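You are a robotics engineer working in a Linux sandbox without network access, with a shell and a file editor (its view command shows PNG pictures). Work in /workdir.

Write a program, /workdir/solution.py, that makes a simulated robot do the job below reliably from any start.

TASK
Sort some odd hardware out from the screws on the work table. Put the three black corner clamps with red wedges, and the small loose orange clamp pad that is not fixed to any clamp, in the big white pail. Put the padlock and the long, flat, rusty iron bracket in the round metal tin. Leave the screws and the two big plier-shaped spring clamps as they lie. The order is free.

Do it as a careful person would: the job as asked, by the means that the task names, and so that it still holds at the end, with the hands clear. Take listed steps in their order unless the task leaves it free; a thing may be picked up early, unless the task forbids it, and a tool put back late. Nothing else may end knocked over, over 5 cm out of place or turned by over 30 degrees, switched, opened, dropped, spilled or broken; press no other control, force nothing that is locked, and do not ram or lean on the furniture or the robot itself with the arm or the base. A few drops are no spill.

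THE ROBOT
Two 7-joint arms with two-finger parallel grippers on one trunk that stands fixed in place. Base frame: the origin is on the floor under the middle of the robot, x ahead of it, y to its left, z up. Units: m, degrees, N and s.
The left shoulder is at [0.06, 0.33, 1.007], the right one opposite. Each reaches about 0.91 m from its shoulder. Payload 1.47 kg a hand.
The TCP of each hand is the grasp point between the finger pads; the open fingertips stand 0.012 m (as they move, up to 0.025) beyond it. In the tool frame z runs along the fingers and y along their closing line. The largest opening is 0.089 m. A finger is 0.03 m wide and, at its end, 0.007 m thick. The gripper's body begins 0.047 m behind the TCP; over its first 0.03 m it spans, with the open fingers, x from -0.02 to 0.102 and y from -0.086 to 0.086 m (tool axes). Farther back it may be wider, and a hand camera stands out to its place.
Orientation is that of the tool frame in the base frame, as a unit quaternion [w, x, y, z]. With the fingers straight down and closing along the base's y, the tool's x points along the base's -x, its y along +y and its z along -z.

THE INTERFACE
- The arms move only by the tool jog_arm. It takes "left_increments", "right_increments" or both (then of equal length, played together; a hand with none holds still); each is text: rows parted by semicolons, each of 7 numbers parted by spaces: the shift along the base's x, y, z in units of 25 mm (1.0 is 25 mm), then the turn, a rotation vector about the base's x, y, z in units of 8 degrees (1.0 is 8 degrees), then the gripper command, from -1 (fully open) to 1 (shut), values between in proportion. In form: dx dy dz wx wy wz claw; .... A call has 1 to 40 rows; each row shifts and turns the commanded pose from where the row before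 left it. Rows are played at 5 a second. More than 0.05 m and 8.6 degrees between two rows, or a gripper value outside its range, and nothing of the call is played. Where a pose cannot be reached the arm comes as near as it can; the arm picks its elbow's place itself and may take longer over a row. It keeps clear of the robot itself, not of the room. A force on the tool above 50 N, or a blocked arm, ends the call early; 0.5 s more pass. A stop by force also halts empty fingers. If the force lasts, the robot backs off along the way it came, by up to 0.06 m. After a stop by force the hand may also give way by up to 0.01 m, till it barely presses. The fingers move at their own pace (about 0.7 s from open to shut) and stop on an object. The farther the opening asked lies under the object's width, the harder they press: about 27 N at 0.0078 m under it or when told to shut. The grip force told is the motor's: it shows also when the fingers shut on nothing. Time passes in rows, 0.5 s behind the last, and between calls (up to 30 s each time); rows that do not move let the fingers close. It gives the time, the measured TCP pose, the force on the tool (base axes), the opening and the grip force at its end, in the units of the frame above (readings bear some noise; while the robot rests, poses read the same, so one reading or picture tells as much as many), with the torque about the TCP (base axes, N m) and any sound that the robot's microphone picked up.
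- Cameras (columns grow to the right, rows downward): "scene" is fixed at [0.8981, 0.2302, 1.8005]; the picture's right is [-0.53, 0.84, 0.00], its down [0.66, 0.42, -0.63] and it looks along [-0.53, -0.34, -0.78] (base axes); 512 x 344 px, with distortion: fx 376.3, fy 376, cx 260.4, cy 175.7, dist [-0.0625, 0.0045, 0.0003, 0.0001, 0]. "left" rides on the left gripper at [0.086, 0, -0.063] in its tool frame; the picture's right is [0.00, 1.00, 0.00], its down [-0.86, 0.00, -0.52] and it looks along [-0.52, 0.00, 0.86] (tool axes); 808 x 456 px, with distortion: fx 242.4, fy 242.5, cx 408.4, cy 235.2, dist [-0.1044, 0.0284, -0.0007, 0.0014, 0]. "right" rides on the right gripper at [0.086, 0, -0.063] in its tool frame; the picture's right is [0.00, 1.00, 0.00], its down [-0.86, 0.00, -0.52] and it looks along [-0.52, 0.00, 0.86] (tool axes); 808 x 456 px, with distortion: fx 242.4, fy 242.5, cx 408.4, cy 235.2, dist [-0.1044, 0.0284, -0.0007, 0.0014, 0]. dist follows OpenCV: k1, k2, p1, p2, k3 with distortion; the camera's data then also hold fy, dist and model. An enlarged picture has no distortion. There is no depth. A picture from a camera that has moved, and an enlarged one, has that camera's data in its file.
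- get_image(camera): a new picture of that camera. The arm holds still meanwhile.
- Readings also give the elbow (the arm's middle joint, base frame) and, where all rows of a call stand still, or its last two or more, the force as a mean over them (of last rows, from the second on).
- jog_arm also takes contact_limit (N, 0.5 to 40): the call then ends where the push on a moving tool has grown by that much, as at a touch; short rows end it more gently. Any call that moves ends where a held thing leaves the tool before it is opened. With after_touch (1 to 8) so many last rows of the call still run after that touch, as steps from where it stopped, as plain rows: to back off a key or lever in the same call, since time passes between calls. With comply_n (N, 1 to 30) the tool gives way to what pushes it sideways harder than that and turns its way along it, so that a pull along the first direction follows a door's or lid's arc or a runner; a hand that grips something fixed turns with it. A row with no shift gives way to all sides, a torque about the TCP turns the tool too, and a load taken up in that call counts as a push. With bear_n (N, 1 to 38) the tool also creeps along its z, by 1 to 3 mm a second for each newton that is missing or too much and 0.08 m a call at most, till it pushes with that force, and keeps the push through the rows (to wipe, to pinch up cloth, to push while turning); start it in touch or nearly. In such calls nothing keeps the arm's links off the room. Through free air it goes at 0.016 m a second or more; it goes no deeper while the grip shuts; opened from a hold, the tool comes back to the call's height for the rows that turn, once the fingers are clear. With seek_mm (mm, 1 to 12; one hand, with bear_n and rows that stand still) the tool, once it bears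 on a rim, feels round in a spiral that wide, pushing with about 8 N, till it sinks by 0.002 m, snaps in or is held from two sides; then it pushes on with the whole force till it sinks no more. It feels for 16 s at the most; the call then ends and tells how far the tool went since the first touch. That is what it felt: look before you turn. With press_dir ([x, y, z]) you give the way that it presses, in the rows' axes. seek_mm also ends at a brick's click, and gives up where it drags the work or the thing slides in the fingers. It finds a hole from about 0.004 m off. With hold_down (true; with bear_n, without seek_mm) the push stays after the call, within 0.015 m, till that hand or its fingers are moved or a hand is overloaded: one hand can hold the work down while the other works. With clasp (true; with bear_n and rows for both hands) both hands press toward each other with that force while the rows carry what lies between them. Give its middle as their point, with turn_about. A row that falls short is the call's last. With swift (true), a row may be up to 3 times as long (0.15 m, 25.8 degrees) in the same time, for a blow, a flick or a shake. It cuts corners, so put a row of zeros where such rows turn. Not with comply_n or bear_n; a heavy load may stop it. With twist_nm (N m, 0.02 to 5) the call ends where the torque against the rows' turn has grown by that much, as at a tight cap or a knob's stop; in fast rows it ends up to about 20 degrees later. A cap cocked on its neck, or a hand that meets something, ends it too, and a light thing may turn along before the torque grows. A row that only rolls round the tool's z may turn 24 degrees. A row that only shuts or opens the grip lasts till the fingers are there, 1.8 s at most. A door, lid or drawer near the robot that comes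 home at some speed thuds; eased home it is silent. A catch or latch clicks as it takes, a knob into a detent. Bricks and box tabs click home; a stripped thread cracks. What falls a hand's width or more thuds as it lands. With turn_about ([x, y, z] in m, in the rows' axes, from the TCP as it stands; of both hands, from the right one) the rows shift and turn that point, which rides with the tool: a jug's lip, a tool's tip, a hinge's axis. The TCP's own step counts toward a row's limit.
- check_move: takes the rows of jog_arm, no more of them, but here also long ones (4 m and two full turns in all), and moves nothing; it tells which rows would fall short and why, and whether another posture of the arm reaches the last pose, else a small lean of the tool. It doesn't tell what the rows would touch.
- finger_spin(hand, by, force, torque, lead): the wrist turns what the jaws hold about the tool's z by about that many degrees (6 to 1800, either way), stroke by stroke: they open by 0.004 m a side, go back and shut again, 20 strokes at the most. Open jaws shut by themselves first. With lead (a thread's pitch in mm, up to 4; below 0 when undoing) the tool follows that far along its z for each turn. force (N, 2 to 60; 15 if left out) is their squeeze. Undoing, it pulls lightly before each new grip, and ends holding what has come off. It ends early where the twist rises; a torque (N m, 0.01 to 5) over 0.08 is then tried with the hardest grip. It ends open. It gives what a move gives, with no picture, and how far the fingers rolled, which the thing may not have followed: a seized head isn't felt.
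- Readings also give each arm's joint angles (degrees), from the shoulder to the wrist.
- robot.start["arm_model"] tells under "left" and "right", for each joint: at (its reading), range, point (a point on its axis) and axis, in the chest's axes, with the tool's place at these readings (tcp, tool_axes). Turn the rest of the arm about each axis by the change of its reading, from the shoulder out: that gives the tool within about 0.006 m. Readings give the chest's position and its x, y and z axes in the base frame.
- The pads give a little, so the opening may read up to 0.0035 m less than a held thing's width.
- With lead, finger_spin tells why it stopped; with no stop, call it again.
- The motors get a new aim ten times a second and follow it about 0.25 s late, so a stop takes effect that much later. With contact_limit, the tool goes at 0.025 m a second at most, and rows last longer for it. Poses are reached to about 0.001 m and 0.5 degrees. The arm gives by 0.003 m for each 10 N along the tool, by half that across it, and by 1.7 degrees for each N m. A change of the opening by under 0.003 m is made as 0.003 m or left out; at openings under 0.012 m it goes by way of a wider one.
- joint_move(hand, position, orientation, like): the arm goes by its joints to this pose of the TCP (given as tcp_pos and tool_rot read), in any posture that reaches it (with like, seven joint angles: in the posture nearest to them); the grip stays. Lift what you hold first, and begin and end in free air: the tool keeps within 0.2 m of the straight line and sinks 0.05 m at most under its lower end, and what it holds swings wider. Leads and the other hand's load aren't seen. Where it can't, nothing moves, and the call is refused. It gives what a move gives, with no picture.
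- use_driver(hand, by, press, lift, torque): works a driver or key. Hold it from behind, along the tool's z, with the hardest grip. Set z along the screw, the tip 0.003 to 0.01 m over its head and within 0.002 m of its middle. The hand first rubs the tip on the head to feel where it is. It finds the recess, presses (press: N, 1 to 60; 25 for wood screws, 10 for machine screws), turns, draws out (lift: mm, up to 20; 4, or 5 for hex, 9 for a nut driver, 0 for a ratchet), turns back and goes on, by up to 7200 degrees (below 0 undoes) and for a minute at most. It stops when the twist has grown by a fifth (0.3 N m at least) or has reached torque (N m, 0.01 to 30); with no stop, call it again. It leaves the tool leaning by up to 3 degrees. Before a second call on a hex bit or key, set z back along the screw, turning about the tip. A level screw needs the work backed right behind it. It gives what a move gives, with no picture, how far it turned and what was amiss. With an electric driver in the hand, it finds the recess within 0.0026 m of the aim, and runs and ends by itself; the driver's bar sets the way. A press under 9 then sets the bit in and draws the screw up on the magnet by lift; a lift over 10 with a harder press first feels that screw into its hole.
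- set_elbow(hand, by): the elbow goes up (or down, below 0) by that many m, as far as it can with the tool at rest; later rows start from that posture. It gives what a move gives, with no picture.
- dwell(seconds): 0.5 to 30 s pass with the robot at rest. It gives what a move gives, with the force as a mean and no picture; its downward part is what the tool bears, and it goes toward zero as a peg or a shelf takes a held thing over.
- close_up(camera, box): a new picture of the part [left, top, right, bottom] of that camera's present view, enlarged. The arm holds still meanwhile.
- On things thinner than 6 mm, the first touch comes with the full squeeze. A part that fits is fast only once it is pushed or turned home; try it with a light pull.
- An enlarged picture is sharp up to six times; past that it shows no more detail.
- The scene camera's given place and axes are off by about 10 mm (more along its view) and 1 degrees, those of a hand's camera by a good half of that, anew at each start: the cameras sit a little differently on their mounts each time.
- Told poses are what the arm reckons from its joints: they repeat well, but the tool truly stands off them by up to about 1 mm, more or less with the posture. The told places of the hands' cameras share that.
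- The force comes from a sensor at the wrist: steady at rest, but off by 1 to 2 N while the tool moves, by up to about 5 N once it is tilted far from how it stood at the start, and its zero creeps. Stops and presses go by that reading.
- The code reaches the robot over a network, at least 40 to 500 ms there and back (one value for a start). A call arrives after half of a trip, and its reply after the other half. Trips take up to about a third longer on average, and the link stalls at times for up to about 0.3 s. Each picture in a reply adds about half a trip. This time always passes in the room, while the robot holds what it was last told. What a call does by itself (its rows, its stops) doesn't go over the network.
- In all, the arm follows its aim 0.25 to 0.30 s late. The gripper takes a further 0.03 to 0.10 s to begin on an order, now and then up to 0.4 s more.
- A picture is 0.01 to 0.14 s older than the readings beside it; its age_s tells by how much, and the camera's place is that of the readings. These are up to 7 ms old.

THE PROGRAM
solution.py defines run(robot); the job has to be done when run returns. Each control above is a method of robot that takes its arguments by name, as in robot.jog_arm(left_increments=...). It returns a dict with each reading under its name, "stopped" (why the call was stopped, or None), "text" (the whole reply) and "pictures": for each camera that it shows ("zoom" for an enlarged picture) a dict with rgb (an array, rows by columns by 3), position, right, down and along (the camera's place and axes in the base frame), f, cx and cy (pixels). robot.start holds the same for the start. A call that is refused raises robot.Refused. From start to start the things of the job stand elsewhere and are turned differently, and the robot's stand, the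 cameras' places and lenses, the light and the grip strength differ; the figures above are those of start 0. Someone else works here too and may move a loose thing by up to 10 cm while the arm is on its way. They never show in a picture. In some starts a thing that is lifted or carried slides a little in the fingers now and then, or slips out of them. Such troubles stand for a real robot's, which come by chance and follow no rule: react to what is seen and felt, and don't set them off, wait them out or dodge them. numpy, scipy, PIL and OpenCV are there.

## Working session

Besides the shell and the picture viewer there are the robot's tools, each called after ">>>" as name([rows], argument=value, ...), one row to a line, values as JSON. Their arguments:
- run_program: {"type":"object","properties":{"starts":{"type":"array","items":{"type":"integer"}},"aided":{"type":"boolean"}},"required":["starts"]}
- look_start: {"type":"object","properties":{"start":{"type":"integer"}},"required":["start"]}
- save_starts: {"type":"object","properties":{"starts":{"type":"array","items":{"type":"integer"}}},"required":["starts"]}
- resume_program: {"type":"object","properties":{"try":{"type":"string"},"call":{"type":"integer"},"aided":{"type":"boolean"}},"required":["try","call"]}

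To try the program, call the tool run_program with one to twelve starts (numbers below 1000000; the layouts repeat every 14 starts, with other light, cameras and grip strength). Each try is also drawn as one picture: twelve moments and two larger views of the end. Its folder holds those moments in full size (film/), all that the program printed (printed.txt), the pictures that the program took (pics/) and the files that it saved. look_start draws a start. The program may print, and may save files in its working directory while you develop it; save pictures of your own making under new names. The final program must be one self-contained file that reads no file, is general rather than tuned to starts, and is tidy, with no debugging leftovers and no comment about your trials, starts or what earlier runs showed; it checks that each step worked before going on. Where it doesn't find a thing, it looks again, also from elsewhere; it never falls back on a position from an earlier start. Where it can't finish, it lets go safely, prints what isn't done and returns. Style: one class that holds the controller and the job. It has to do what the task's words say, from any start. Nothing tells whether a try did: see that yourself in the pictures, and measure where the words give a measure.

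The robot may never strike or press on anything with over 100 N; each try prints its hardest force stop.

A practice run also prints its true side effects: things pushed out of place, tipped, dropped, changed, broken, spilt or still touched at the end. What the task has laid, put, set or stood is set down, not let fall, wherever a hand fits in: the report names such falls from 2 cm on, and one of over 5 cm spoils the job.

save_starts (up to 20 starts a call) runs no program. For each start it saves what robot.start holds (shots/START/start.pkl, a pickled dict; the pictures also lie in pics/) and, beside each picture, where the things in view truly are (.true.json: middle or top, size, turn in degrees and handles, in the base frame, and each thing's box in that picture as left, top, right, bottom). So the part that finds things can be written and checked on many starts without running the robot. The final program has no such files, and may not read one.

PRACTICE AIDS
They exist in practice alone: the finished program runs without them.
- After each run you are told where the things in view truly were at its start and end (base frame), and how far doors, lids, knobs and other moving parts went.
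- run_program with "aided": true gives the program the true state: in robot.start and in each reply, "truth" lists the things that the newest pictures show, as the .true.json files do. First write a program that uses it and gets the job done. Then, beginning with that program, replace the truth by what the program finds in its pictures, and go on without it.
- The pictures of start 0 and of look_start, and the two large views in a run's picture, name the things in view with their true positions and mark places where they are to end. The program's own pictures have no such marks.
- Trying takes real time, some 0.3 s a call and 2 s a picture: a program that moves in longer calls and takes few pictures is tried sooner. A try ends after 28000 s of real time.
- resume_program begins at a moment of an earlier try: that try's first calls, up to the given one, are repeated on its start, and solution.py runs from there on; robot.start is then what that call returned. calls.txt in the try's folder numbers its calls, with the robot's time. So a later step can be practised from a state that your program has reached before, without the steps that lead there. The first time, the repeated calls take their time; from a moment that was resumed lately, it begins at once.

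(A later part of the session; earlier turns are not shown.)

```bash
        clutter = clutter[cKDTree(own[:, :2]).query(clutter[:, :2])[0] > 4.5 * MM]
        clutter = clutter[np.hypot(*(clutter - fit.place).T[:2]) < 0.12]
        tall = [stand.place for stand in self.stands.values()
                if apart(stand.place, fit.place) < stand.shape.part.wall + 0.13]
        leans = [np.zeros(2)] + [lean * heading(bearing(place - fit.place))[:2] for place in tall for lean in (13, 26)]
        for rank, (point, line, width) in enumerate(fit.shape.part.grips):
            point, line, width = in_base(fit, np.array(point) * MM), (about_z(fit.yaw) * fit.shape.tip).apply(line), width * MM
            if abs(line[2]) > 0.15:
                continue
            yaws = [yaw for yaw in bearing(line) + np.arange(-630, 360, 180)
                    if abs(wrist_angle(np.r_[point, yaw])) < WRIST_LIMIT]
            depths = [depth for depth in (0, 4 * MM, 8 * MM) if not depth or point[2] - depth > self.table + 2.5 * MM]
            for yaw, lean, slide, depth in product(yaws, leans, np.array([0, -4, 4, -8, 8, -11, 11]) * MM, depths):
                pose = within_reach(np.r_[point + 0.07 * UP, yaw, lean])
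                turn = turn_of(pose)
                pose[:3] = point + slide * heading(yaw) - fingertip(width) * turn.apply(UP)
                pose[2] += np.abs(turn.as_matrix()[2, :2]) @ (0.008, width / 2) - depth
                if np.linalg.norm(lean) and gaps(walls, pose, hand_boxes(width)).min() < 0.004:
                    continue
                for room, risk in ((7 * MM, 0), (5 * MM, 1), (3.5 * MM, 4)):
                    opening = min(width + 2 * room, FULL_OPENING)
                    if gaps(own, pose, hand_boxes(opening)).min() < 1.5 * MM:
                        continue
                    near = np.clip(1 - gaps(clutter, pose, hand_boxes(opening, width)) / (4 * MM), 0, 1.5)
                    cost = (near ** 2).sum() + risk + rank + (slide / (7 * MM)) ** 2 + (pose[4:] @ pose[4:]) / 60
                    cost += (depths[-1] - depth) / (8 * MM) + abs(wrist_angle(pose)) / 300
                    cost += 12 * sum(apart(pose, other.pose) < 0.006 and abs(wrapped(2 * (yaw - other.pose[3]))) < 30
                                     for other in self.failed)
                    yield SimpleNamespace(fit=fit, pose=pose, width=width, opening=opening, cost=cost, missed=False)

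    def way_down(self, grasp):
        hover = drawn_back(grasp.pose, self.HOVER)
        return [within_reach(np.r_[hover[:2], z, hover[3:]]) for z in np.linspace(self.table + self.ABOVE_ALL, hover[2], 5)]

    def plan(self, fits, views):
        """The cheapest grasp to which the hand has a clear way past the tall things."""
        seen, walls, grasps = raised_points(views, self.table), self.walls(), []
        for fit in fits:
            if apart(fit.place, views[-1].place) < 0.07:
                grasps += self.grasps_on(fit, thinned(np.vstack([seen] + [surface_of(f) for f in fits if f is not fit])))
        for grasp in sorted(grasps, key=lambda grasp: grasp.cost):
            boxes = hand_boxes(grasp.opening)
            room = [gaps(walls, pose, boxes) for pose in self.way_down(grasp) + [grasp.pose]]
            if (np.min(room, 0) > np.where(walls[:, 2] > self.table + 0.06, 0.012, 0.004)).all():
                return grasp
        raise RuntimeError('there is no room for the hand')

    def pick(self, grasp):
        fit = grasp.fit
        way = self.way_down(grasp)
        self.opening = grasp.opening
        self.move(way[0])
        self.tidy_elbow()
        self.move(*way[1:], rest=1)
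        again = refine([self.picture(fit.place + 0.01 * UP, 2.4 * fit.shape.radius)], fit, 0.008)
        across = heading(grasp.pose[3] + 90)
        off = (again.place - fit.place) @ across
        if again.score < 0.5 * fit.score or abs(off) > 0.004 or apart(again.place, fit.place) > 0.007:
            raise RuntimeError('it is no longer where it was seen')
        fit.place, grasp.pose = fit.place + off * across, moved(grasp.pose, off * across)
        corners = in_base(fit, np.vstack([solid for solid, _ in fit.shape.part.solids]))
        self.failed.append(grasp)
        self.move(drawn_back(grasp.pose, self.HOVER), step=0.01)
        self.move(grasp.pose, step=0.005, contact_limit=4)
        if self.state['stopped']:
            if self.pose()[2] > grasp.pose[2] + 0.003:
                raise RuntimeError('the fingers met something on the way down')
            self.move(drawn_back(self.pose(), 0.0015))
        grasp.pose = self.pose()
        grasp.load = turn_of(grasp.pose).inv().apply(corners - grasp.pose[:3])
        self.set_fingers(0)
        if not self.holds() or not -0.006 < self.state['right_width'] - grasp.width < 0.004:
            grasp.missed = True
            self.set_fingers(grasp.opening)
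            raise RuntimeError('the fingers did not close on it as planned')
        self.grasp = grasp
        self.move(within_reach(drawn_back(grasp.pose, 0.075)), step=0.02)
        if not self.holds():
            raise RuntimeError('it slipped from the fingers')
        self.failed.pop()

    # ------------------------------------------------------------ putting down

    def ways_in(self, container):
        """Ways to hold the load over the container: the hand's pose there, less the container's place."""
        grasp, centre = self.grasp, self.stands[container.name].place
        turn, keep = turn_of(grasp.pose), azimuth(centre) - azimuth(grasp.pose)
        for spin in keep + np.arange(-180, 180, 30):
            if grasp.fit.shape.part is BRACKET:
                # Longer than the tin is wide, it goes in aslant with its free end first.
                plate, end = in_base(grasp.fit, np.array([[-55.5, -2, 1], [55.5, -2, 1]]) * MM)
                way = bearing(end - plate) + spin
                slant = Rotation.from_rotvec(40 * heading(way + 90), degrees=True) * about_z(spin) * turn
                pose = pose_of(np.zeros(3), slant, grasp.pose[3] + spin)
                aim, offset = turn.inv().apply(end - grasp.pose[:3]), 0.026 * heading(way)
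                awkward = 0.0004 * (pose[4:] @ heading(azimuth(centre))[:2])
            else:
                pose = np.r_[np.zeros(3), grasp.pose[3] + spin, 0, 0]
                aim, offset, awkward = (grasp.load.min(0) + grasp.load.max(0)) / 2, np.zeros(3), 0
            yield pose, aim, offset, awkward + abs(spin - keep) * 5e-5

    def plan_release(self, container):
        """The poses above the container and as deep in it as the hand goes."""
        stand, load, walls, options = self.stands[container.name], self.grasp.load, self.walls(), []
        boxes = hand_boxes(min(self.state['right_width'] + container.spread, FULL_OPENING))

        def holding(pose, aim, offset, lowest):
            for _ in range(3):
                turn = turn_of(pose)
                place = stand.place + offset - turn.apply(aim)
                pose = within_reach(np.r_[place[:2], self.table + lowest - turn.apply(load)[:, 2].min(), pose[3:]])
            return pose

        for pose, aim, offset, cost in self.ways_in(container):
            above = holding(pose, aim, offset, container.height + 0.03)
            if abs(wrist_angle(above)) > WRIST_LIMIT or gaps(walls, above, boxes).min() < 0.02:
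                continue
            deepest = above
            while deepest[2] > above[2] - container.height - 0.026 and gaps(walls, deepest, boxes).min() > container.room:
                deepest = moved(deepest, -0.002 * UP)
            options.append((cost + deepest[2] - above[2], above, moved(deepest, 0.002 * UP)))
        if not options:
            raise RuntimeError('there is no room for the hand at the %s' % container.name)
        return min(options, key=lambda option: option[0])[1:]

    def carry(self, container, above):
        """Carry the load low, over the table's inner part and around the other container, to `above`."""
        start, target = self.pose(), self.stands[container.name].place
        stops = [start[:3]]
        if container is PAIL:
            stops.append(target + (container.wall + 0.11) * heading(bearing(self.inland - target)))
            if TIN.name in self.stands:
                tin, line = self.stands[TIN.name].place, np.linspace(*stops, 20)
                if min(apart(tin, place) for place in line[3:]) < TIN.wall + 0.03:
                    stops.insert(1, tin + (TIN.wall + 0.05) * heading(bearing(self.inland - tin)))
        level = [np.r_[place[:2], start[2], start[3] + azimuth(place) - azimuth(start), 0, 0] for place in stops[1:]]
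        self.travel(*level, np.r_[above[:2], max(start[2], above[2]) if container is TIN else start[2], above[3:]])
        if not self.holds():
            raise RuntimeError('it slipped from the fingers')

    def put_in(self, container):
        above, _ = self.plan_release(container)
        self.carry(container, above)
        self.move(above, rest=1)
        self.check_stand(container)
        above, deepest = self.plan_release(container)
        if apart(above, self.pose()) > 0.01 or abs(above[3] - self.pose()[3]) > 10:
            self.travel(np.r_[above[:2], self.pose()[2], above[3:]])
        self.move(above, step=0.02)
        self.move(deepest, step=0.004, contact_limit=2.5)
        pose = self.pose()
        lowest = pose[2] + turn_of(pose).apply(self.grasp.load)[:, 2].min()
        if not self.holds():
            raise RuntimeError('it slipped from the fingers')
        if lowest > self.table + container.height - 0.022 or apart(pose, deepest) > 0.006:
            self.move(above)
            raise RuntimeError('it did not go into the %s' % container.name)
        if self.state['stopped']:
            self.move(moved(pose, 0.0015 * UP))
        self.grasp = None
        self.set_fingers(self.state['right_width'] + container.spread)
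        back = drawn_back(self.pose(), 0.03)
        self.move(back, moved(back, 0.04 * UP), step=0.015)

    def let_go(self):
        """After a failed step: set down what is held where it came from, open the fingers and rise."""
        try:
            if self.grasp and self.holds():
                above = within_reach(drawn_back(self.grasp.pose, 0.075))
                self.travel(np.r_[above[:2], max(above[2], self.pose()[2]), above[3:]])
                self.move(above)
                self.move(self.grasp.pose, step=0.005, contact_limit=3)
        except (RuntimeError, self.robot.Refused) as trouble:
            print('could not take it back:', trouble)
        if self.opening == 0:
            self.opening = self.state['right_width'] + 0.01
            self.move(self.pose(), contact_limit=10)
        self.grasp = None
        if self.pose()[2] < self.table + 0.08:
            self.move(drawn_back(self.pose(), self.HOVER), contact_limit=20)
        pose = self.pose()
        self.move(within_reach(np.r_[pose[:2], max(pose[2], self.table + self.ABOVE_ALL), pose[3:]]), contact_limit=20)
        self.untwist()

    # ------------------------------------------------------------ the job itself

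    def put_away(self, part, container):
        """Bring one such part into its container.  Tells whether that is done."""
        fruitless, left_hand = 0, False
        for _ in range(self.ATTEMPTS):
            try:
                found = container.name in self.stands and self.locate(part, container)
                if not found:
                    if left_hand and fruitless:
                        return True
                    if fruitless == 2:
                        return False
                    self.survey(np.array([0.04, 0.04, 0.02]) * fruitless)
                    fruitless += 1
                    continue
                fruitless, left_hand = 0, False
                grasp = self.plan(*found)
                self.pick(grasp)
                leads = self.leads[part.name]
                leads[:] = [lead for lead in leads if apart(lead, grasp.fit.place) > 0.02]
                self.put_in(container)
                left_hand = True
                if self.arrived_in(part, container):
                    return True
            except (RuntimeError, self.robot.Refused) as trouble:
                print('%s: %s; trying again' % (part.name, trouble))
                self.let_go()
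        return False

    def run(self):
        self.park_left_arm()
        self.survey()
        if TIN.name in self.stands and PAIL.name in self.stands:
            self.inland = np.mean(self.leads_for(CLAMP, PAIL)[:3] or [self.WORK_MIDDLE], 0)
        undone = [(part, container) for part, container, count in JOB for _ in range(count)
                  if not self.put_away(part, container)]
        self.rise()
        for part, container in undone:
            print('not done: a %s is not in the %s' % (part.name, container.name))
        if not undone:
            print('all sorted')


def run(robot):
    Sorter(robot).run()
E
cat > dev/tail.py <<'E'


# ======== dev only
import pickle, time, traceback, sys
def run(robot):
    s = Sorter(robot); log = []; T = {}
    def say(*a): print('%.0f' % s.state['t'], *a)
    cu = robot.close_up
    class P:
        start = robot.start; Refused = robot.Refused
        def __getattr__(self, n): return getattr(robot, n)
        def close_up(self, **k):
            r = cu(**k); f = sys._getframe(2); names = []
            while f and len(names) < 8: names.append(f.f_code.co_name); f = f.f_back
            tag = next((n for n in names if n in ('survey', 'inspect', 'pick', 'check_stand', 'arrived_in')), '?')
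            p = dict(r['pictures']['zoom']); p['rgb'] = cv2.imencode('.png', p['rgb'])[1]
            log.append(dict(tag=tag, pic=p, truth=r.get('truth'), mount=s.mount.copy(), table=s.table, state=dict(s.state, pictures=None, text=None, arm_model=None, truth=None), part=T.get('part')))
            T['truth'] = r.get('truth'); return r
    s.robot = P()
    TRUE = {'corner clamp': 'corner clamp', 'loose clamp pad': 'orange clamp pad', 'padlock': 'padlock', 'iron bracket': 'rusty iron bracket', 'white pail': 'white pail', 'metal tin': 'sorting tin', 'glass bottle': 'glass bottle'}
    def err(f):
        l = [t for t in T.get('truth') or [] if t['name'] == TRUE[f.shape.part.name]]
        k = [x is f.shape for x in s.shapes[f.shape.part.name]].index(True); txt = '%.2f r%d (%.3f,%.3f,%d)' % (f.score, k, *f.place[:2], f.yaw)
        if l:
            t = min(l, key=lambda t: apart(t['centre'], f.place)); txt += ' e(%.1f,%.1f,%d,t%d)' % (*(f.place - t['centre'])[:2] * 1000, wrapped(f.yaw - t.get('yaw', 0)), t.get('tilt', 0))
        return txt
    def wrap(name, after=None, before=None):
        f = getattr(s, name)
        def g(*a, **k):
            if before: before(*a)
            r = f(*a, **k)
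            if after: after(r, *a)
            return r
        setattr(s, name, g)
    J = lambda: np.round(s.state['right_joint angles']).astype(int).tolist()
    wrap('survey', lambda r, *a: say('survey table %.4f' % s.table, np.round(s.mount * 1000, 1), [err(f) for f in s.stands.values()]))
    wrap('put_away', lambda r, p, c: say('==', p.name, r), lambda p, c: T.update(part=p.name))
    wrap('locate', lambda r, *a: say('located', r and [err(f) for f in r[0]]))
    wrap('plan', lambda g, *a: say('plan cost %.1f w %.0f open %.0f' % (g.cost, g.width * 1000, g.opening * 1000), np.round(g.pose, 3).tolist(), 'tip %.0f' % (1000 * (g.pose[2] - s.table - fingertip(g.width)))))
    wrap('set_fingers', lambda r, o: say('fingers', round(o, 3), s.state['right_width'], 'z %.4f' % s.pose()[2], s.state['right_ft_force'], J()))
    wrap('check_stand', lambda r, c: say('stand', err(s.stands[c.name])))
    wrap('arrived_in', lambda r, p, c: say('arrived', r, round(s.shown[p.name]), [(t['centre'], t.get('tilt')) for t in T.get('truth') or [] if t['name'] == TRUE[p.name]]))
    mv = s.move
    def move(*a, **k):
        try: return mv(*a, **k)
        except RuntimeError: say('MOVE', np.round(a[-1], 3).tolist(), np.round(s.pose(), 3).tolist(), J(), s.state['right_width'], [x.name for x in traceback.extract_stack()[-4:-1]]); raise
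        finally:
            if s.state.get('heard'): say('heard', s.state['heard'])
            if s.state['stopped'] and 'contact_limit' in k: say('touch at +%.1f' % (1000 * (s.pose()[2] - a[-1][2])), s.state['right_ft_force'], s.state['stopped'][-30:])
    s.move = move
    global refine
    rf = refine
    def refine(views, fit, *a):
        r = rf(views, fit, *a)
        if len(views) == 1: say('hover', err(r), 'shift', np.round((r.place - fit.place)[:2] * 1000, 1))
        return r
    try: s.run()
    except Exception: print(traceback.format_exc()[-900:])
    pickle.dump(log, open('log.pkl', 'wb'))
E
cat > dev/mk.sh <<'E'
cd /workdir; cat dev/sol.py dev/tail.py > solution.py
E
cat > dev/fake.py <<'E'
"""kinematic stand-in for the robot: pictures are the nearest logged ones; checks the code paths offline"""
from h import *
import importlib,re
from scipy.spatial.transform import Rotation as Rot
import sol as S
class Refused(Exception): pass
class Fake:
    Refused=Refused
    def __init__(s,run):
        s.log=pickle.load(open(f'/workdir/runs/{run}/log.pkl','rb')); s.start=pickle.load(open('/workdir/shots/0/start.pkl','rb')); s.st=dict(s.start); s.k=0; s.yaw=0; s.want=None
    def jog_arm(s,right_increments=None,left_increments=None,**k):
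        st=dict(s.st)
        if right_increments:
            p=np.array(st['right_tcp_pos']); w,x,y,z=st['right_tool_rot']; R=Rot.from_quat([x,y,z,w]); rows=[np.array(r.split(),float) for r in right_increments.split(';')]
            assert len(rows)<=40
            for r in rows:
                assert np.linalg.norm(r[:3])<=2 and np.linalg.norm(r[3:6])*8<=8.6,r
                p=p+r[:3]*.025; R=Rot.from_rotvec(r[3:6]*8,degrees=True)*R; po=S.pose_of(p,R,s.yaw); s.yaw=po[3]
            x,y,z,w=R.as_quat(); st.update(right_tcp_pos=p.tolist(),right_tool_rot=[w,x,y,z],t=st['t']+0.7+0.2*len(rows)); st['right_joint angles']=[S.azimuth(p),0,0,0,0,0,S.wrist_angle(po)]
            st['right_width']=(1-r[6])/2*0.089 or s.want(); st['right_elbow']=S.SHOULDER+[0,0,.3]
        s.st=st; return st
E
cat > dev/t12.py <<'E'
from fake import *
for run in sys.argv[1:]:
    f=Fake(run); s=S.Sorter(f); L=f.log
    V=lambda tag:[S.make_view(e[3]['pictures']['zoom'],s.mount) for e in L if e[0]==tag]
    it=iter(V('survey')+[V('survey')[0]]); s.SURVEY=s.SURVEY[:6]
    s.picture=lambda *a: next(it)
    t=time.time(); s.survey(); print(run,'survey',round(time.time()-t,1),s.table,[(round(x.score,2),x.place) for x in s.stands.values()])
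    s.inland=np.mean(s.leads_for(S.CLAMP,S.PAIL)[:3],0)
    for part,c,tag in ((S.PAD,S.PAIL,'orange clamp pad'),(S.PADLOCK,S.TIN,'padlock'),(S.BRACKET,S.TIN,'rusty iron bracket'),(S.CLAMP,S.PAIL,'corner clamp')):
        t=time.time(); print(part.name,np.array(s.leads_for(part,c))[:,:2].tolist(),round(time.time()-t,1)); it=iter(V(tag)); t=time.time()
        fits,views=s.locate(part,c); t1=time.time(); g=s.plan(fits,views); t2=time.time()
        print('  ',[(round(x.score,2),x.yaw) for x in fits],'cost %.1f w %.3f open %.3f'%(g.cost,g.width,g.opening),g.pose,'%.1f %.1f'%(t1-t,t2-t1))
        it=iter([views[-1]]); f.want=lambda:g.width; s.pick(g); t=time.time()
        s.check_stand=lambda c:0; print('  ',*s.plan_release(c),round(time.time()-t,1)); s.put_in(c); print('   t',round(s.state['t']),round(time.time()-t,1))
E
cd dev && python3 t12.py 011_start2 011_start10
```

```text
011_start2 survey 1.2 0.7988406367075549 [(0.35, array([0.434, 0.136, 0.799])), (0.59, array([ 0.418, -0.17 ,  0.799])), (0.25, array([ 0.714, -0.194,  0.799]))]
loose clamp pad [[0.428, -0.304]] 3.8
   [(0.82, 144.0)] cost 2.1 w 0.018 open 0.032 [   0.428   -0.304    0.828 -126.       0.       0.   ] 0.7 0.5
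   [  0.434   0.138   1.058 -78.807   0.      0.   ] [  0.434   0.138   0.984 -78.807   0.      0.   ] 0.1
   t 53 0.3
padlock [[0.6439999999999999, -0.30400000000000005], [0.8520000000000001, 0.17200000000000004], [0.8619999999999999, 0.06999999999999995], [0.8440000000000001, 0.20799999999999996]] 2.9
   [(0.72, 52.0), (0.46, 230.0)] cost 11.8 w 0.038 open 0.052 [   0.639   -0.308    0.833 -218.       6.97    10.974] 0.6 0.5
   [   0.416   -0.169    0.924 -196.061    0.       0.   ] [   0.416   -0.169    0.842 -196.061    0.       0.   ] 0.1
   t 86 0.3
iron bracket [[0.46399999999999997, -0.030000000000000027], [0.8639999999999999, 0.06599999999999995], [0.8539999999999999, 0.19599999999999995], [0.8459999999999999, -0.09000000000000002]] 5.0
   [(0.84, 192.0)] cost 7.7 w 0.003 open 0.017 [   0.518   -0.024    0.83  -258.      -2.319   12.792] 1.1 0.5
   [   0.387   -0.145    0.98  -112.933  -41.674    5.922] [   0.387   -0.145    0.898 -112.933  -41.674    5.922] 0.1
   t 124 0.2
corner clamp [[0.6439999999999999, -0.11000000000000004], [0.596, -0.138], [0.578, -0.194]] 0.0
   [(0.64, 107.0), (0.63, 300.0), (0.59, 177.0)] cost 3.6 w 0.052 open 0.062 [  0.59   -0.121   0.84  -73.      0.      0.   ] 1.9 2.0
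   [  0.42    0.149   1.07  -43.298   0.      0.   ] [  0.42    0.149   0.992 -43.298   0.      0.   ] 0.1
   t 159 0.3
011_start10 survey 1.3 0.7989777075393789 [(0.45, array([0.53 , 0.088, 0.799])), (0.58, array([ 0.516, -0.22 ,  0.799])), (0.21, array([ 0.808, -0.25 ,  0.799]))]
loose clamp pad [[0.492, -0.356]] 3.9
   [(0.84, 309.0)] cost 3.4 w 0.012 open 0.026 [   0.489   -0.362    0.829 -231.       2.441   12.769] 0.7 0.4
   [   0.53     0.088    1.061 -185.186    0.       0.   ] [   0.53     0.088    0.983 -185.186    0.       0.   ] 0.1
   t 53 0.3
padlock [[0.742, -0.374], [0.8380000000000001, 0.262], [0.8799999999999999, -0.352], [0.576, -0.33999999999999997]] 3.0
   [(0.72, 128.0), (0.47, 10.0)] cost 4.5 w 0.038 open 0.052 [   0.737   -0.342    0.833 -260.       8.034   10.22 ] 0.7 0.6
   [   0.516   -0.22     0.924 -245.436    0.       0.   ] [   0.516   -0.22     0.842 -245.436    0.       0.   ] 0.1
   t 87 0.3
iron bracket [[0.564, -0.08000000000000002], [0.6299999999999999, -0.11600000000000005], [0.582, -0.382], [0.582, -0.31800000000000006]] 5.1
   [(0.86, 192.0)] cost 0.3 w 0.003 open 0.017 [   0.616   -0.069    0.828 -258.       0.       0.   ] 1.1 0.5
   [   0.483   -0.199    0.979 -119.611  -34.776   19.764] [   0.483   -0.199    0.897 -119.611  -34.776   19.764] 0.1
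   t 125 0.2
corner clamp [[0.744, -0.16000000000000003], [0.6779999999999999, -0.246], [0.694, -0.188]] 0.0
   [(0.64, 107.0), (0.62, 300.0), (0.58, 177.0)] cost 4.9 w 0.052 open 0.062 [   0.687   -0.167    0.84  -253.       0.       0.   ] 2.0 2.0
   [   0.535    0.109    1.074 -285.899    2.938    2.714] [   0.535    0.109    1.014 -285.899    2.938    2.714] 0.1
   t 159 0.2
```

```bash
cd /workdir; ls; ls dev runs; wc -l dev/sol.py dev/tail.py; sed -n 1,420p dev/sol.py
```

```text
dev
pics
runs
shots
solution.py
start0
dev:
ahead.py
aided.py
base.py
collect.py
fake.py
h.py
hand.py
m.pkl
m0.npy
mk.sh
mont.py
p1.py
pr.sh
sol.py
t1.py
t10.py
t11.py
t12.py
t2.py
t3.py
t4.py
t5.py
t6.py
t7.py
t8.py
t9.py
tail.py
vis.py

runs:
002_start0
003_start0
004_start0
005_start0
006_start0
007_start0
008_start0
009_start0
010_start1
011_start10
011_start2
011_start3
011_start4
011_start5
011_start8
011_start9
012_start0
  915 dev/sol.py
   59 dev/tail.py
  974 total
"""Sort odd hardware from the work table into a pail and a tin, with the right arm and its hand camera.

The table is surveyed from several sides, which also gives the camera's true mount and the table's height.  Each
thing is then found by matching its shape in three close views, which also show by stereo what lies around it.
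The grip that leaves the fingers most room is taken, and the thing is lowered into its container as far as the
hand goes.  Lengths are in metres and angles in degrees, except in the shapes of the things (mm).
"""
from itertools import product
from types import SimpleNamespace

import cv2
import numpy as np
from scipy import ndimage
from scipy.optimize import least_squares
from scipy.spatial import ConvexHull, cKDTree
from scipy.spatial.transform import Rotation

MM = 0.001
UP = np.array([0.0, 0.0, 1.0])


def heading(angle):
    """The level unit vector at this angle from the base's x."""
    return np.array([np.cos(np.radians(angle)), np.sin(np.radians(angle)), 0.0])


def bearing(vector):
    return np.degrees(np.arctan2(vector[1], vector[0]))


def wrapped(angle):
    return (angle + 180) % 360 - 180


def about_z(angle):
    return Rotation.from_euler('z', angle, degrees=True)


def apart(a, b):
    """The level distance of two places."""
    return np.hypot(a[0] - b[0], a[1] - b[1])


# ---------------------------------------------------------------- the things

# Hue, saturation and brightness (1 is the grey of the table), each from and to.
COLOURS = {
    'red': (-4, 11, 0.45, 1.0, 0.45, 3.0),
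    'orange': (23, 32.5, 0.58, 1.0, 0.75, 3.0),
    'yellow': (49, 65, 0.28, 1.0, 0.7, 3.0),
    'rust': (10, 30, 0.17, 0.40, 0.25, 0.72),
    'black': (-180, 180, 0.0, 0.16, 0.0, 0.55),
    'glass': (47, 72, 0.15, 0.30, 0.5, 1.3),
}


def prism(outline, low, high, colour=None):
    return np.array([(x, y, z) for x, y in outline for z in (low, high)], float) * MM, colour


def block(x0, x1, y0, y1, low, high, colour=None):
    return prism([(x0, y0), (x1, y0), (x1, y1), (x0, y1)], low, high, colour)


def disc(x, y, radius, low, high, colour=None):
    return prism([(x, y) + radius * heading(a)[:2] for a in range(0, 360, 15)], low, high, colour)


def arc(y, inner, outer, span, low, high):
    return [prism([(0, y) + r * heading(b)[:2] for r in (inner, outer) for b in (a, a + 10.5)], low, high)
            for a in range(0, span, 10)]


def pair(outline, low, high, colour):
    return [prism([(x, side * y) for x, y in outline], low, high, colour) for side in (1, -1)]


# solids: convex pieces.  rests: the directions that may point up.  sure: the least score of a true match.
# grips: a point that the fingertips have to reach down to, the closing line, and the width there.
CLAMP = SimpleNamespace(
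    name='corner clamp', sure=0.36, colour='black',
    solids=[*pair([(38.5, 0), (38.5, 3.5), (17.5, 26), (15, 26), (11.5, 21), (30.5, 0)], 0, 32, 'black'),
            prism([(30.5, 0), (12, 18), (6, 18), (6, -18), (12, -18)], 6, 30, 'red'),
            block(-3.5, 6, -8.5, 8.5, 6, 39, 'red'), block(-38, 24, -12.5, 12.5, 0, 5, 'black'),
            block(-38, -33.5, -12.5, 12.5, 0, 27, 'black'), block(-33.5, -5, 7, 12.5, 0, 24, 'black'),
            block(-33.5, -3.5, -6, 6, 12, 20)],
    rests=[(0, 0, 1), (0, 0, -1), (0.25, 1, 0), (0.25, -1, 0), (-1, 0.93, 0), (-1, -0.93, 0), (1, 0, 0)],
    grips=[((15, 0, 19), (0, 1, 0), 52), ((-18, 0, 11), (0, 1, 0), 24), ((0, 0, 16), (1, 0, 0), 76.5),
           ((14, 0, 17), (0, 0, 1), 34)])
PAD = SimpleNamespace(
    name='loose clamp pad', sure=0.5, colour='orange',
    solids=[prism([(-9, -6), (9, -6), (9, -2.5), (3, 6), (-3, 6), (-9, -2.5)], 0, 14, 'orange')],
    rests=[(0, 0, 1), (0, 1, 0), (0, -1, 0), (-0.82, -0.58, 0)],
    grips=[((0, 0, 4), (0, 1, 0), 12), ((0, -2, 4), (1, 0, 0), 18), ((0, 0, 7), (0, 0, 1), 14)])
FIXED_PADS = SimpleNamespace(
    name='jaws of a spring clamp', sure=0.33, rests=[(0, 0, 1)],
    solids=[*pair([(-10, 0), (10, 0), (9, 3), (3, 8.5), (-3, 8.5), (-9, 3)], 0, 21, 'orange'),
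            *pair([(-3, 8), (5, 7), (22, 24), (14, 29)], 0, 18, 'black')])
PADLOCK = SimpleNamespace(
    name='padlock', sure=0.42, colour='yellow',
    solids=[block(-18.5, 18.5, -29, 3.5, 0, 15), disc(8, -20, 4, 10, 16.5, 'yellow'),
            block(-13, -8.3, 3.5, 16, 6, 9), block(8.3, 13, 3.5, 16, 6, 9), *arc(16, 8.3, 13, 180, 6, 9)],
    rests=[(0, 0, 1), (0, 0, -1), (1, 0, 0), (0, 1, 0)],
    grips=[((0, -9, 6), (1, 0, 0), 38), ((0, -9, 8), (0, 0, 1), 17)])
BRACKET = SimpleNamespace(
    name='iron bracket', sure=0.55, colour='rust',
    solids=[block(-55.5, 55.5, -10, 6, 0, 2, 'rust'), block(-55.5, -52.5, -10, 10, 0, 12, 'rust')],
    rests=[(0, 0, 1), (-0.09, 0, -1), (0, 1, 0), (-0.037, -1, 0)],
    grips=[((-54, 0, 5), (1, 0, 0), 3), ((-50, 0, 4), (0, 1, 0), 20), ((-35, -2, 1), (0, 0, 1), 2)])
# wall: its radius.  room: what the hand keeps from the rim.  spread: how far the fingers open to let go.
PAIL = SimpleNamespace(name='white pail', sure=0.22, solids=arc(0, 70.5, 75, 360, 0, 200), rests=[(0, 0, 1)],
                       wall=0.073, height=0.200, room=0.010, spread=0.024)
TIN = SimpleNamespace(name='metal tin', sure=0.28, solids=arc(0, 43.5, 45.5, 360, 0, 57), rests=[(0, 0, 1)],
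                      wall=0.0445, height=0.057, room=0.0005, spread=0.008)
BOTTLE = SimpleNamespace(name='glass bottle', sure=0.12, rests=[(0, 0, 1)], wall=0.035, height=0.255,
                         solids=[disc(0, 0, 30, 0, 40, 'glass'), disc(0, 0, 24, 0, 110, 'glass')])

# The padlock goes in before the bracket, which leans across the tin.
JOB = [(PAD, PAIL, 1), (PADLOCK, TIN, 1), (BRACKET, TIN, 1), (CLAMP, PAIL, 3)]


def draw_shape(part, up):
    """The part from straight above as it rests with `up` upward: its surface, and marks to match in pictures.

    A mark is x, y, z, the feature looked up there and its weight; the weights give 1 for a perfect match.
    """
    up = np.array(up) / np.linalg.norm(up)
    axis = np.cross(up, UP) if abs(up[2]) < 1 else heading(0)
    tip = Rotation.from_rotvec(axis / np.linalg.norm(axis) * np.arccos(up[2]))
    corners = tip.apply(np.vstack([solid for solid, _ in part.solids]))
    low, high = corners.min(0), corners.max(0)
    shift = -np.append((low + high)[:2] / 2, low[2])
    cell = 0.5 * MM
    x, y = np.meshgrid(*(np.arange(-h, h, cell) + cell / 4 for h in (high - low)[:2] / 2 + 8 * MM), indexing='ij')
    height, paint = np.zeros(x.shape), np.zeros(x.shape, int)
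    paints = ['table', None, *COLOURS]
    for solid, colour in part.solids:
        top, bottom = np.full(x.shape, np.inf), np.full(x.shape, -np.inf)
        for a, b, c, d in ConvexHull(tip.apply(solid) + shift).equations:
            level = -(a * x + b * y + d) / (c if abs(c) > 1e-6 else 1e-9)
            top, bottom = (np.minimum(top, level), bottom) if c > -1e-6 else (top, np.maximum(bottom, level))
        shown = (top >= bottom) & (top > height)
        height[shown], paint[shown] = top[shown], paints.index(colour)
    crest = ndimage.maximum_filter(height, 3)
    edge = crest - ndimage.minimum_filter(height, 3) > 4 * MM
    edge |= ndimage.maximum_filter(paint, 3) != ndimage.minimum_filter(paint, 3)
    layers = [height / (10 * MM)] + [1.0 * (paint == p) for p in np.unique(paint)]
    slopes = [ndimage.gaussian_filter(a, 1.5, (1, 0)) + 1j * ndimage.gaussian_filter(a, 1.5, (0, 1)) for a in layers]
    across = np.exp(1j * np.angle(sum(slope ** 2 for slope in slopes)))
    chance = np.random.default_rng(0)

    def marks_of(where, count, levels, feature, weights):
        cells = chance.permutation(np.flatnonzero(where))[:count]
        weights = np.broadcast_to(weights, x.shape) / len(cells)
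        return [(x.flat[k], y.flat[k], round(levels.flat[k] / (2 * MM)) * 2 * MM, feature, weights.flat[k])
                for k in cells]

    areas = {colour: paint == paints.index(colour) for colour in COLOURS}
    areas = {colour: area for colour, area in areas.items() if ndimage.binary_erosion(area, iterations=2).any()}
    marks = marks_of(edge, 200, crest, 'edge', across.conj() * (0.6 if areas else 1.0))
    for colour, area in areas.items():
        gap, nearest = ndimage.distance_transform_edt(~area, cell, return_indices=True)
        around = (gap > 3 * MM) & (gap < 7 * MM)
        marks += marks_of(ndimage.binary_erosion(area, iterations=2), 30, height, colour, 0.4 / len(areas))
        marks += marks_of(around, 30, np.maximum(height, height[tuple(nearest)]), colour, -0.4 / len(areas))
    surface = np.stack([x, y, height], -1)[::3, ::3].reshape(-1, 3)
    return SimpleNamespace(part=part, tip=tip, shift=shift, marks=marks, surface=surface[surface[:, 2] > 0],
                           radius=np.hypot(x, y).max())


def in_base(fit, points):
    """Points of a part, given in its own frame, where they are when it lies as `fit` says."""
    return fit.place + about_z(fit.yaw).apply(fit.shape.tip.apply(points) + fit.shape.shift)


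def surface_of(fit):
    return fit.place + about_z(fit.yaw).apply(fit.shape.surface)


def wall_of(stand):
    """Points on the wall of an upright round thing."""
    part = stand.shape.part
    ring = np.array([part.wall * heading(a) for a in range(0, 360, 6)])
    return np.vstack([stand.place + ring + z * UP for z in np.arange(part.height, 0, -0.025)])


# ---------------------------------------------------------------- pictures

def make_view(picture, mount):
    """An enlarged (distortion-free) picture with its camera."""
    axes = Rotation.from_matrix(np.array([picture[key] for key in ('right', 'down', 'along')]).T).as_matrix()
    lens = np.array([[picture['f'], 0, picture['cx']], [0, picture.get('fy', picture['f']), picture['cy']], [0, 0, 1]])
    view = SimpleNamespace(rgb=picture['rgb'], lens=lens, told=(np.array(picture['position']), axes))
    correct(view, mount)
    describe(view)
    return view


def correct(view, mount):
    """Apply the error of the camera's mount: a shift and a rotation vector in its own axes."""
    place, axes = view.told
    view.place, view.axes = place + axes @ mount[:3], axes @ Rotation.from_rotvec(mount[3:]).as_matrix()


def describe(view):
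    """Per pixel: how much it has of each colour, and its edge (twice the angle across it, in the base frame)."""
    rgb = cv2.GaussianBlur(view.rgb.astype('f4'), (0, 0), 0.7)
    _, saturation, value = cv2.split(cv2.cvtColor(rgb, cv2.COLOR_RGB2HSV))
    greyish = (saturation < 0.15) & (value > 60) & (value < 235)
    rgb /= np.median(rgb[greyish][::7], 0) if greyish.any() else 120
    hue, saturation, value = cv2.split(cv2.cvtColor(rgb, cv2.COLOR_RGB2HSV))
    view.features = {'seen': view.rgb.any(-1).astype('f4')}
    for colour, limits in COLOURS.items():
        misses = [np.maximum(low - shown, shown - high) / soft for shown, low, high, soft
                  in zip((wrapped(hue), saturation, value), limits[::2], limits[1::2], (4, 0.08, 0.15))]
        view.features[colour] = np.clip(1 - np.max(misses, 0), 0, 1)
    log = np.log(rgb + 0.25)
    view.detail = log - cv2.GaussianBlur(log, (0, 0), 4)
    tensor = (((cv2.Sobel(log, -1, 1, 0) + 1j * cv2.Sobel(log, -1, 0, 1)) / 8) ** 2).sum(-1)
    strength, angle = np.abs(tensor), np.angle(tensor) / 2
    rows, columns = np.indices(angle.shape, 'f4')
    to_base = (view.axes @ np.linalg.inv(view.lens)).astype('f4')
    ray = [a * columns + b * rows + c for a, b, c in to_base]
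    along = [b * np.cos(angle) - a * np.sin(angle) for a, b, _ in to_base]
    level = (along[0] + 1j * along[1]) * ray[2] - (ray[0] + 1j * ray[1]) * along[2]
    view.sharp = strength / (strength + 0.004)
    edge = -view.sharp * level ** 2 / (np.abs(level) ** 2 + 1e-20)
    view.features['edge'] = np.dstack([edge.real, edge.imag]).astype('f4')


def homography(view, corner, step):
    """From column and row of a level grid (rows along x, columns along y, from `corner`) to the picture."""
    return view.lens @ view.axes.T @ np.array([[0, step, 0], [step, 0, 0], corner - view.place]).T


def warp(image, matrix, size):
    return cv2.warpPerspective(image, matrix, (int(size[1]), int(size[0])),
                               flags=cv2.INTER_LINEAR | cv2.WARP_INVERSE_MAP)


def match(views, shape, centre, reach, step, yaws, count=1):
    """The best distinct fits of a shape to all views within `reach` of `centre`: score, place and yaw of each."""
    size, border = 2 * np.ceil(np.broadcast_to(reach, 2) / step).astype(int) + 1, int(shape.radius / step) + 1
    corner = centre - np.append(size // 2 + border, 0) * step
    layers = {}

    def layer(level, feature):
        if (level, feature) not in layers:
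            total = sum(warp(view.features[feature], homography(view, corner + level * UP, step), size + 2 * border)
                        for view in views)
            if feature != 'seen':
                total = cv2.GaussianBlur(total, (0, 0), 0.7)
                total = total.view('c8')[..., 0] if feature == 'edge' else total
                total = total / np.maximum(layer(level, 'seen'), min(2, len(views)))
            layers[level, feature] = total
        return layers[level, feature]

    scores = np.zeros((len(yaws), *size), 'f4')
    spots = np.array([mark[:3] for mark in shape.marks])
    for score, yaw in zip(scores, yaws):
        cells = np.rint(about_z(yaw).apply(spots)[:, :2] / step).astype(int) + border
        turn = np.exp(-2j * np.radians(yaw))
        for (i, j), (_, _, level, feature, weight) in zip(cells.tolist(), shape.marks):
            window = layer(level, feature)[i:i + size[0], j:j + size[1]]
            score += (window * complex(weight * turn)).real if feature == 'edge' else window * float(weight)
    best, fits, near = scores.max(0), [], int(0.6 * shape.radius / step)
    for _ in range(count):
        i, j = np.unravel_index(best.argmax(), best.shape)
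        fits.append(SimpleNamespace(shape=shape, score=float(best[i, j]), yaw=float(yaws[scores[:, i, j].argmax()]),
                                    place=corner + np.array([i + border, j + border, 0]) * step))
        best[max(0, i - near):i + near + 1, max(0, j - near):j + near + 1] = -1
    return fits


def refine(views, fit, reach=0.003):
    return match(views, fit.shape, fit.place, reach, 0.5 * MM, fit.yaw + np.arange(-6.0, 7.0))[0]


def distinct(fits, slack=0.0):
    """Best first, those fits that no other fit at about the same place beats by more than `slack`."""
    kept = []
    for fit in sorted(fits, key=lambda fit: -fit.score):
        if not any(apart(fit.place, other.place) < 0.8 * other.shape.radius and other.score >= fit.score + slack
                   for other in kept):
            kept.append(fit)
    return kept


def matched_rays(views, centre, reach, step):
    """Spots near the table that two views show: the two views' numbers and the rays in their cameras' axes."""
    size = (2 * np.broadcast_to(reach, 2) / step).astype(int)
    corner = centre - np.append(size / 2 * step, 0)
    sift, found, pairs = cv2.SIFT_create(3000, contrastThreshold=0.02), [], []
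    for view in views:
        matrix = homography(view, corner, step)
        grey = cv2.cvtColor(warp(view.rgb, matrix, size), cv2.COLOR_RGB2GRAY)
        inside = cv2.erode(warp(view.features['seen'], matrix, size).astype('u1'), np.ones((9, 9)))
        upright = {key.pt: cv2.KeyPoint(*key.pt, key.size, 0, octave=key.octave)
                   for key in sift.detect(grey, inside) if key.size < 12}
        keys, looks = sift.compute(grey, list(upright.values()))
        spots = corner + step * np.array([(key.pt[1], key.pt[0], 0) for key in keys]).reshape(-1, 3)
        rays = (spots - view.place) @ view.axes
        found.append((spots, rays / np.linalg.norm(rays, axis=1)[:, None], looks))
    for i, (spots_i, rays_i, looks_i) in enumerate(found):
        for j, (spots_j, rays_j, looks_j) in enumerate(found[:i]):
            if min(len(spots_i), len(spots_j)) < 2:
                continue
            for best, second in cv2.BFMatcher().knnMatch(looks_i, looks_j, 2):
                a, b = best.queryIdx, best.trainIdx
                if best.distance < 0.7 * second.distance and apart(spots_i[a], spots_j[b]) < 0.05:
                    pairs.append((i, j, rays_i[a], rays_j[b]))
    return [np.array(column) for column in zip(*pairs)]


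def triangulate(views, pairs):
    """By how much each pair of rays misses, and where they meet."""
    i, j, ray_i, ray_j = pairs
    places, axes = np.array([view.place for view in views]), np.array([view.axes for view in views])
    a, b = np.einsum('nij,nj->ni', axes[i], ray_i), np.einsum('nij,nj->ni', axes[j], ray_j)
    base, normal = places[j] - places[i], np.cross(a, b)
    square = (normal ** 2).sum(1)
    depth = (np.cross(base, b) * normal).sum(1) / square
    return (base * normal).sum(1) / np.sqrt(square), places[i] + a * depth[:, None]


def adjust(views, pairs, mounts, spread):
    """Correct the views so that the paired rays meet.  `mounts` turns the unknowns into one mount for each view."""
    def residuals(unknowns, scale):
        for view, mount in zip(views, mounts(unknowns * spread)):
            correct(view, mount)
        misses = triangulate(views, pairs)[0] / scale
        return np.r_[0.4 * np.sign(misses) * np.sqrt(np.log1p(misses ** 2)), unknowns]

    unknowns = np.zeros(len(spread))
    for scale in (5 * MM, 1.5 * MM, 0.5 * MM):
        unknowns = least_squares(residuals, unknowns, args=(scale,)).x
    residuals(unknowns, MM)
    return unknowns * spread


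def table_level(views, pairs):
    """The height at which most of the paired rays meet."""
    misses, points = triangulate(views, pairs)
    heights = points[np.abs(misses) < 0.7 * MM, 2]
    return heights[np.exp(-((heights[:, None] - heights) / (1.5 * MM)) ** 2).sum(1).argmax()]


def raised_points(views, table):
    """Points above the table, by stereo along the edges in the last view."""
    *others, main = views
    levels, costs = table + np.arange(-4, 64, 1.5) * MM, []
    for level in levels:
        back = np.linalg.inv(homography(main, level * UP, 1.0))
        seen = [warp(view.detail, homography(view, level * UP, 1.0) @ back, main.rgb.shape) for view in others]
        misses = sum(np.minimum(np.abs(main.detail - image) @ np.ones(3, 'f4'), 0.36) for image in seen)
        costs.append(cv2.GaussianBlur(misses, (0, 0), 2.5)[::2, ::2])
    costs = np.array(costs)
    best = costs.argmin(0)
    rival = np.where(np.abs(np.arange(len(levels))[:, None, None] - best) > 3, costs, np.inf).min(0)
    rows, columns = np.nonzero((costs.min(0) < 0.8 * rival) & (main.sharp[::2, ::2] > 0.15)
                               & (levels[best] > table + 4 * MM))
    rays = np.stack([2 * columns, 2 * rows, np.ones(len(rows))], -1) @ (main.axes @ np.linalg.inv(main.lens)).T
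    points = main.place + rays * ((levels[best[rows, columns]] - main.place[2]) / rays[:, 2])[:, None]
    points = points[cKDTree(points).query_ball_point(points, 3 * MM, return_length=True) >= 8]
    return points


def thinned(points, cell=2 * MM):
    return points[np.unique(np.floor(points / cell), axis=0, return_index=True)[1]]


# ---------------------------------------------------------------- the hand and the arm
# A pose is x, y, z of the TCP, the yaw, and the lean of the fingers toward x and y.

SHOULDER = np.array([0.06, -0.33, 1.007])
FINGERS_DOWN = Rotation.from_quat([0, 1, 0, 0])
CAMERA_ON_HAND = np.array([0.086, 0.0, -0.063])
FULL_OPENING = 0.089
WRIST_LIMIT = 155


def turn_of(pose):
    return Rotation.from_rotvec([pose[5], -pose[4], 0], degrees=True) * about_z(pose[3]) * FINGERS_DOWN


def pose_of(place, turn, near_yaw):
    fingers = turn.apply(UP)
    lean = np.degrees(np.arccos(min(1.0, -fingers[2]))) * heading(bearing(fingers))[:2]
    level = Rotation.from_rotvec([lean[1], -lean[0], 0], degrees=True).inv() * turn
    return np.r_[place, near_yaw + wrapped(bearing(-level.apply(heading(0))) - near_yaw), lean]


def moved(pose, shift):
    return pose + np.append(shift, np.zeros(3))


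def drawn_back(pose, by):
    return moved(pose, -by * turn_of(pose).apply(UP))


def azimuth(place):
    return bearing(place[:2] - SHOULDER[:2])


def wrist_angle(pose):
    """About what the last joint reads in this pose."""
    return azimuth(pose) - pose[3] - 180


def within_reach(pose):
    """The pose, leaning outward as much more as the arm's length asks."""
    for extra in range(50):
        leaning = np.r_[pose[:4], pose[4:] + extra * heading(azimuth(pose))[:2]]
        fingers = turn_of(leaning).apply(UP)
        wrist = pose[:3] - 0.247 * fingers - SHOULDER
        if np.hypot(wrist @ fingers, np.linalg.norm(np.cross(wrist, fingers)) - 0.076) < 0.635:
            break
    return leaning
```

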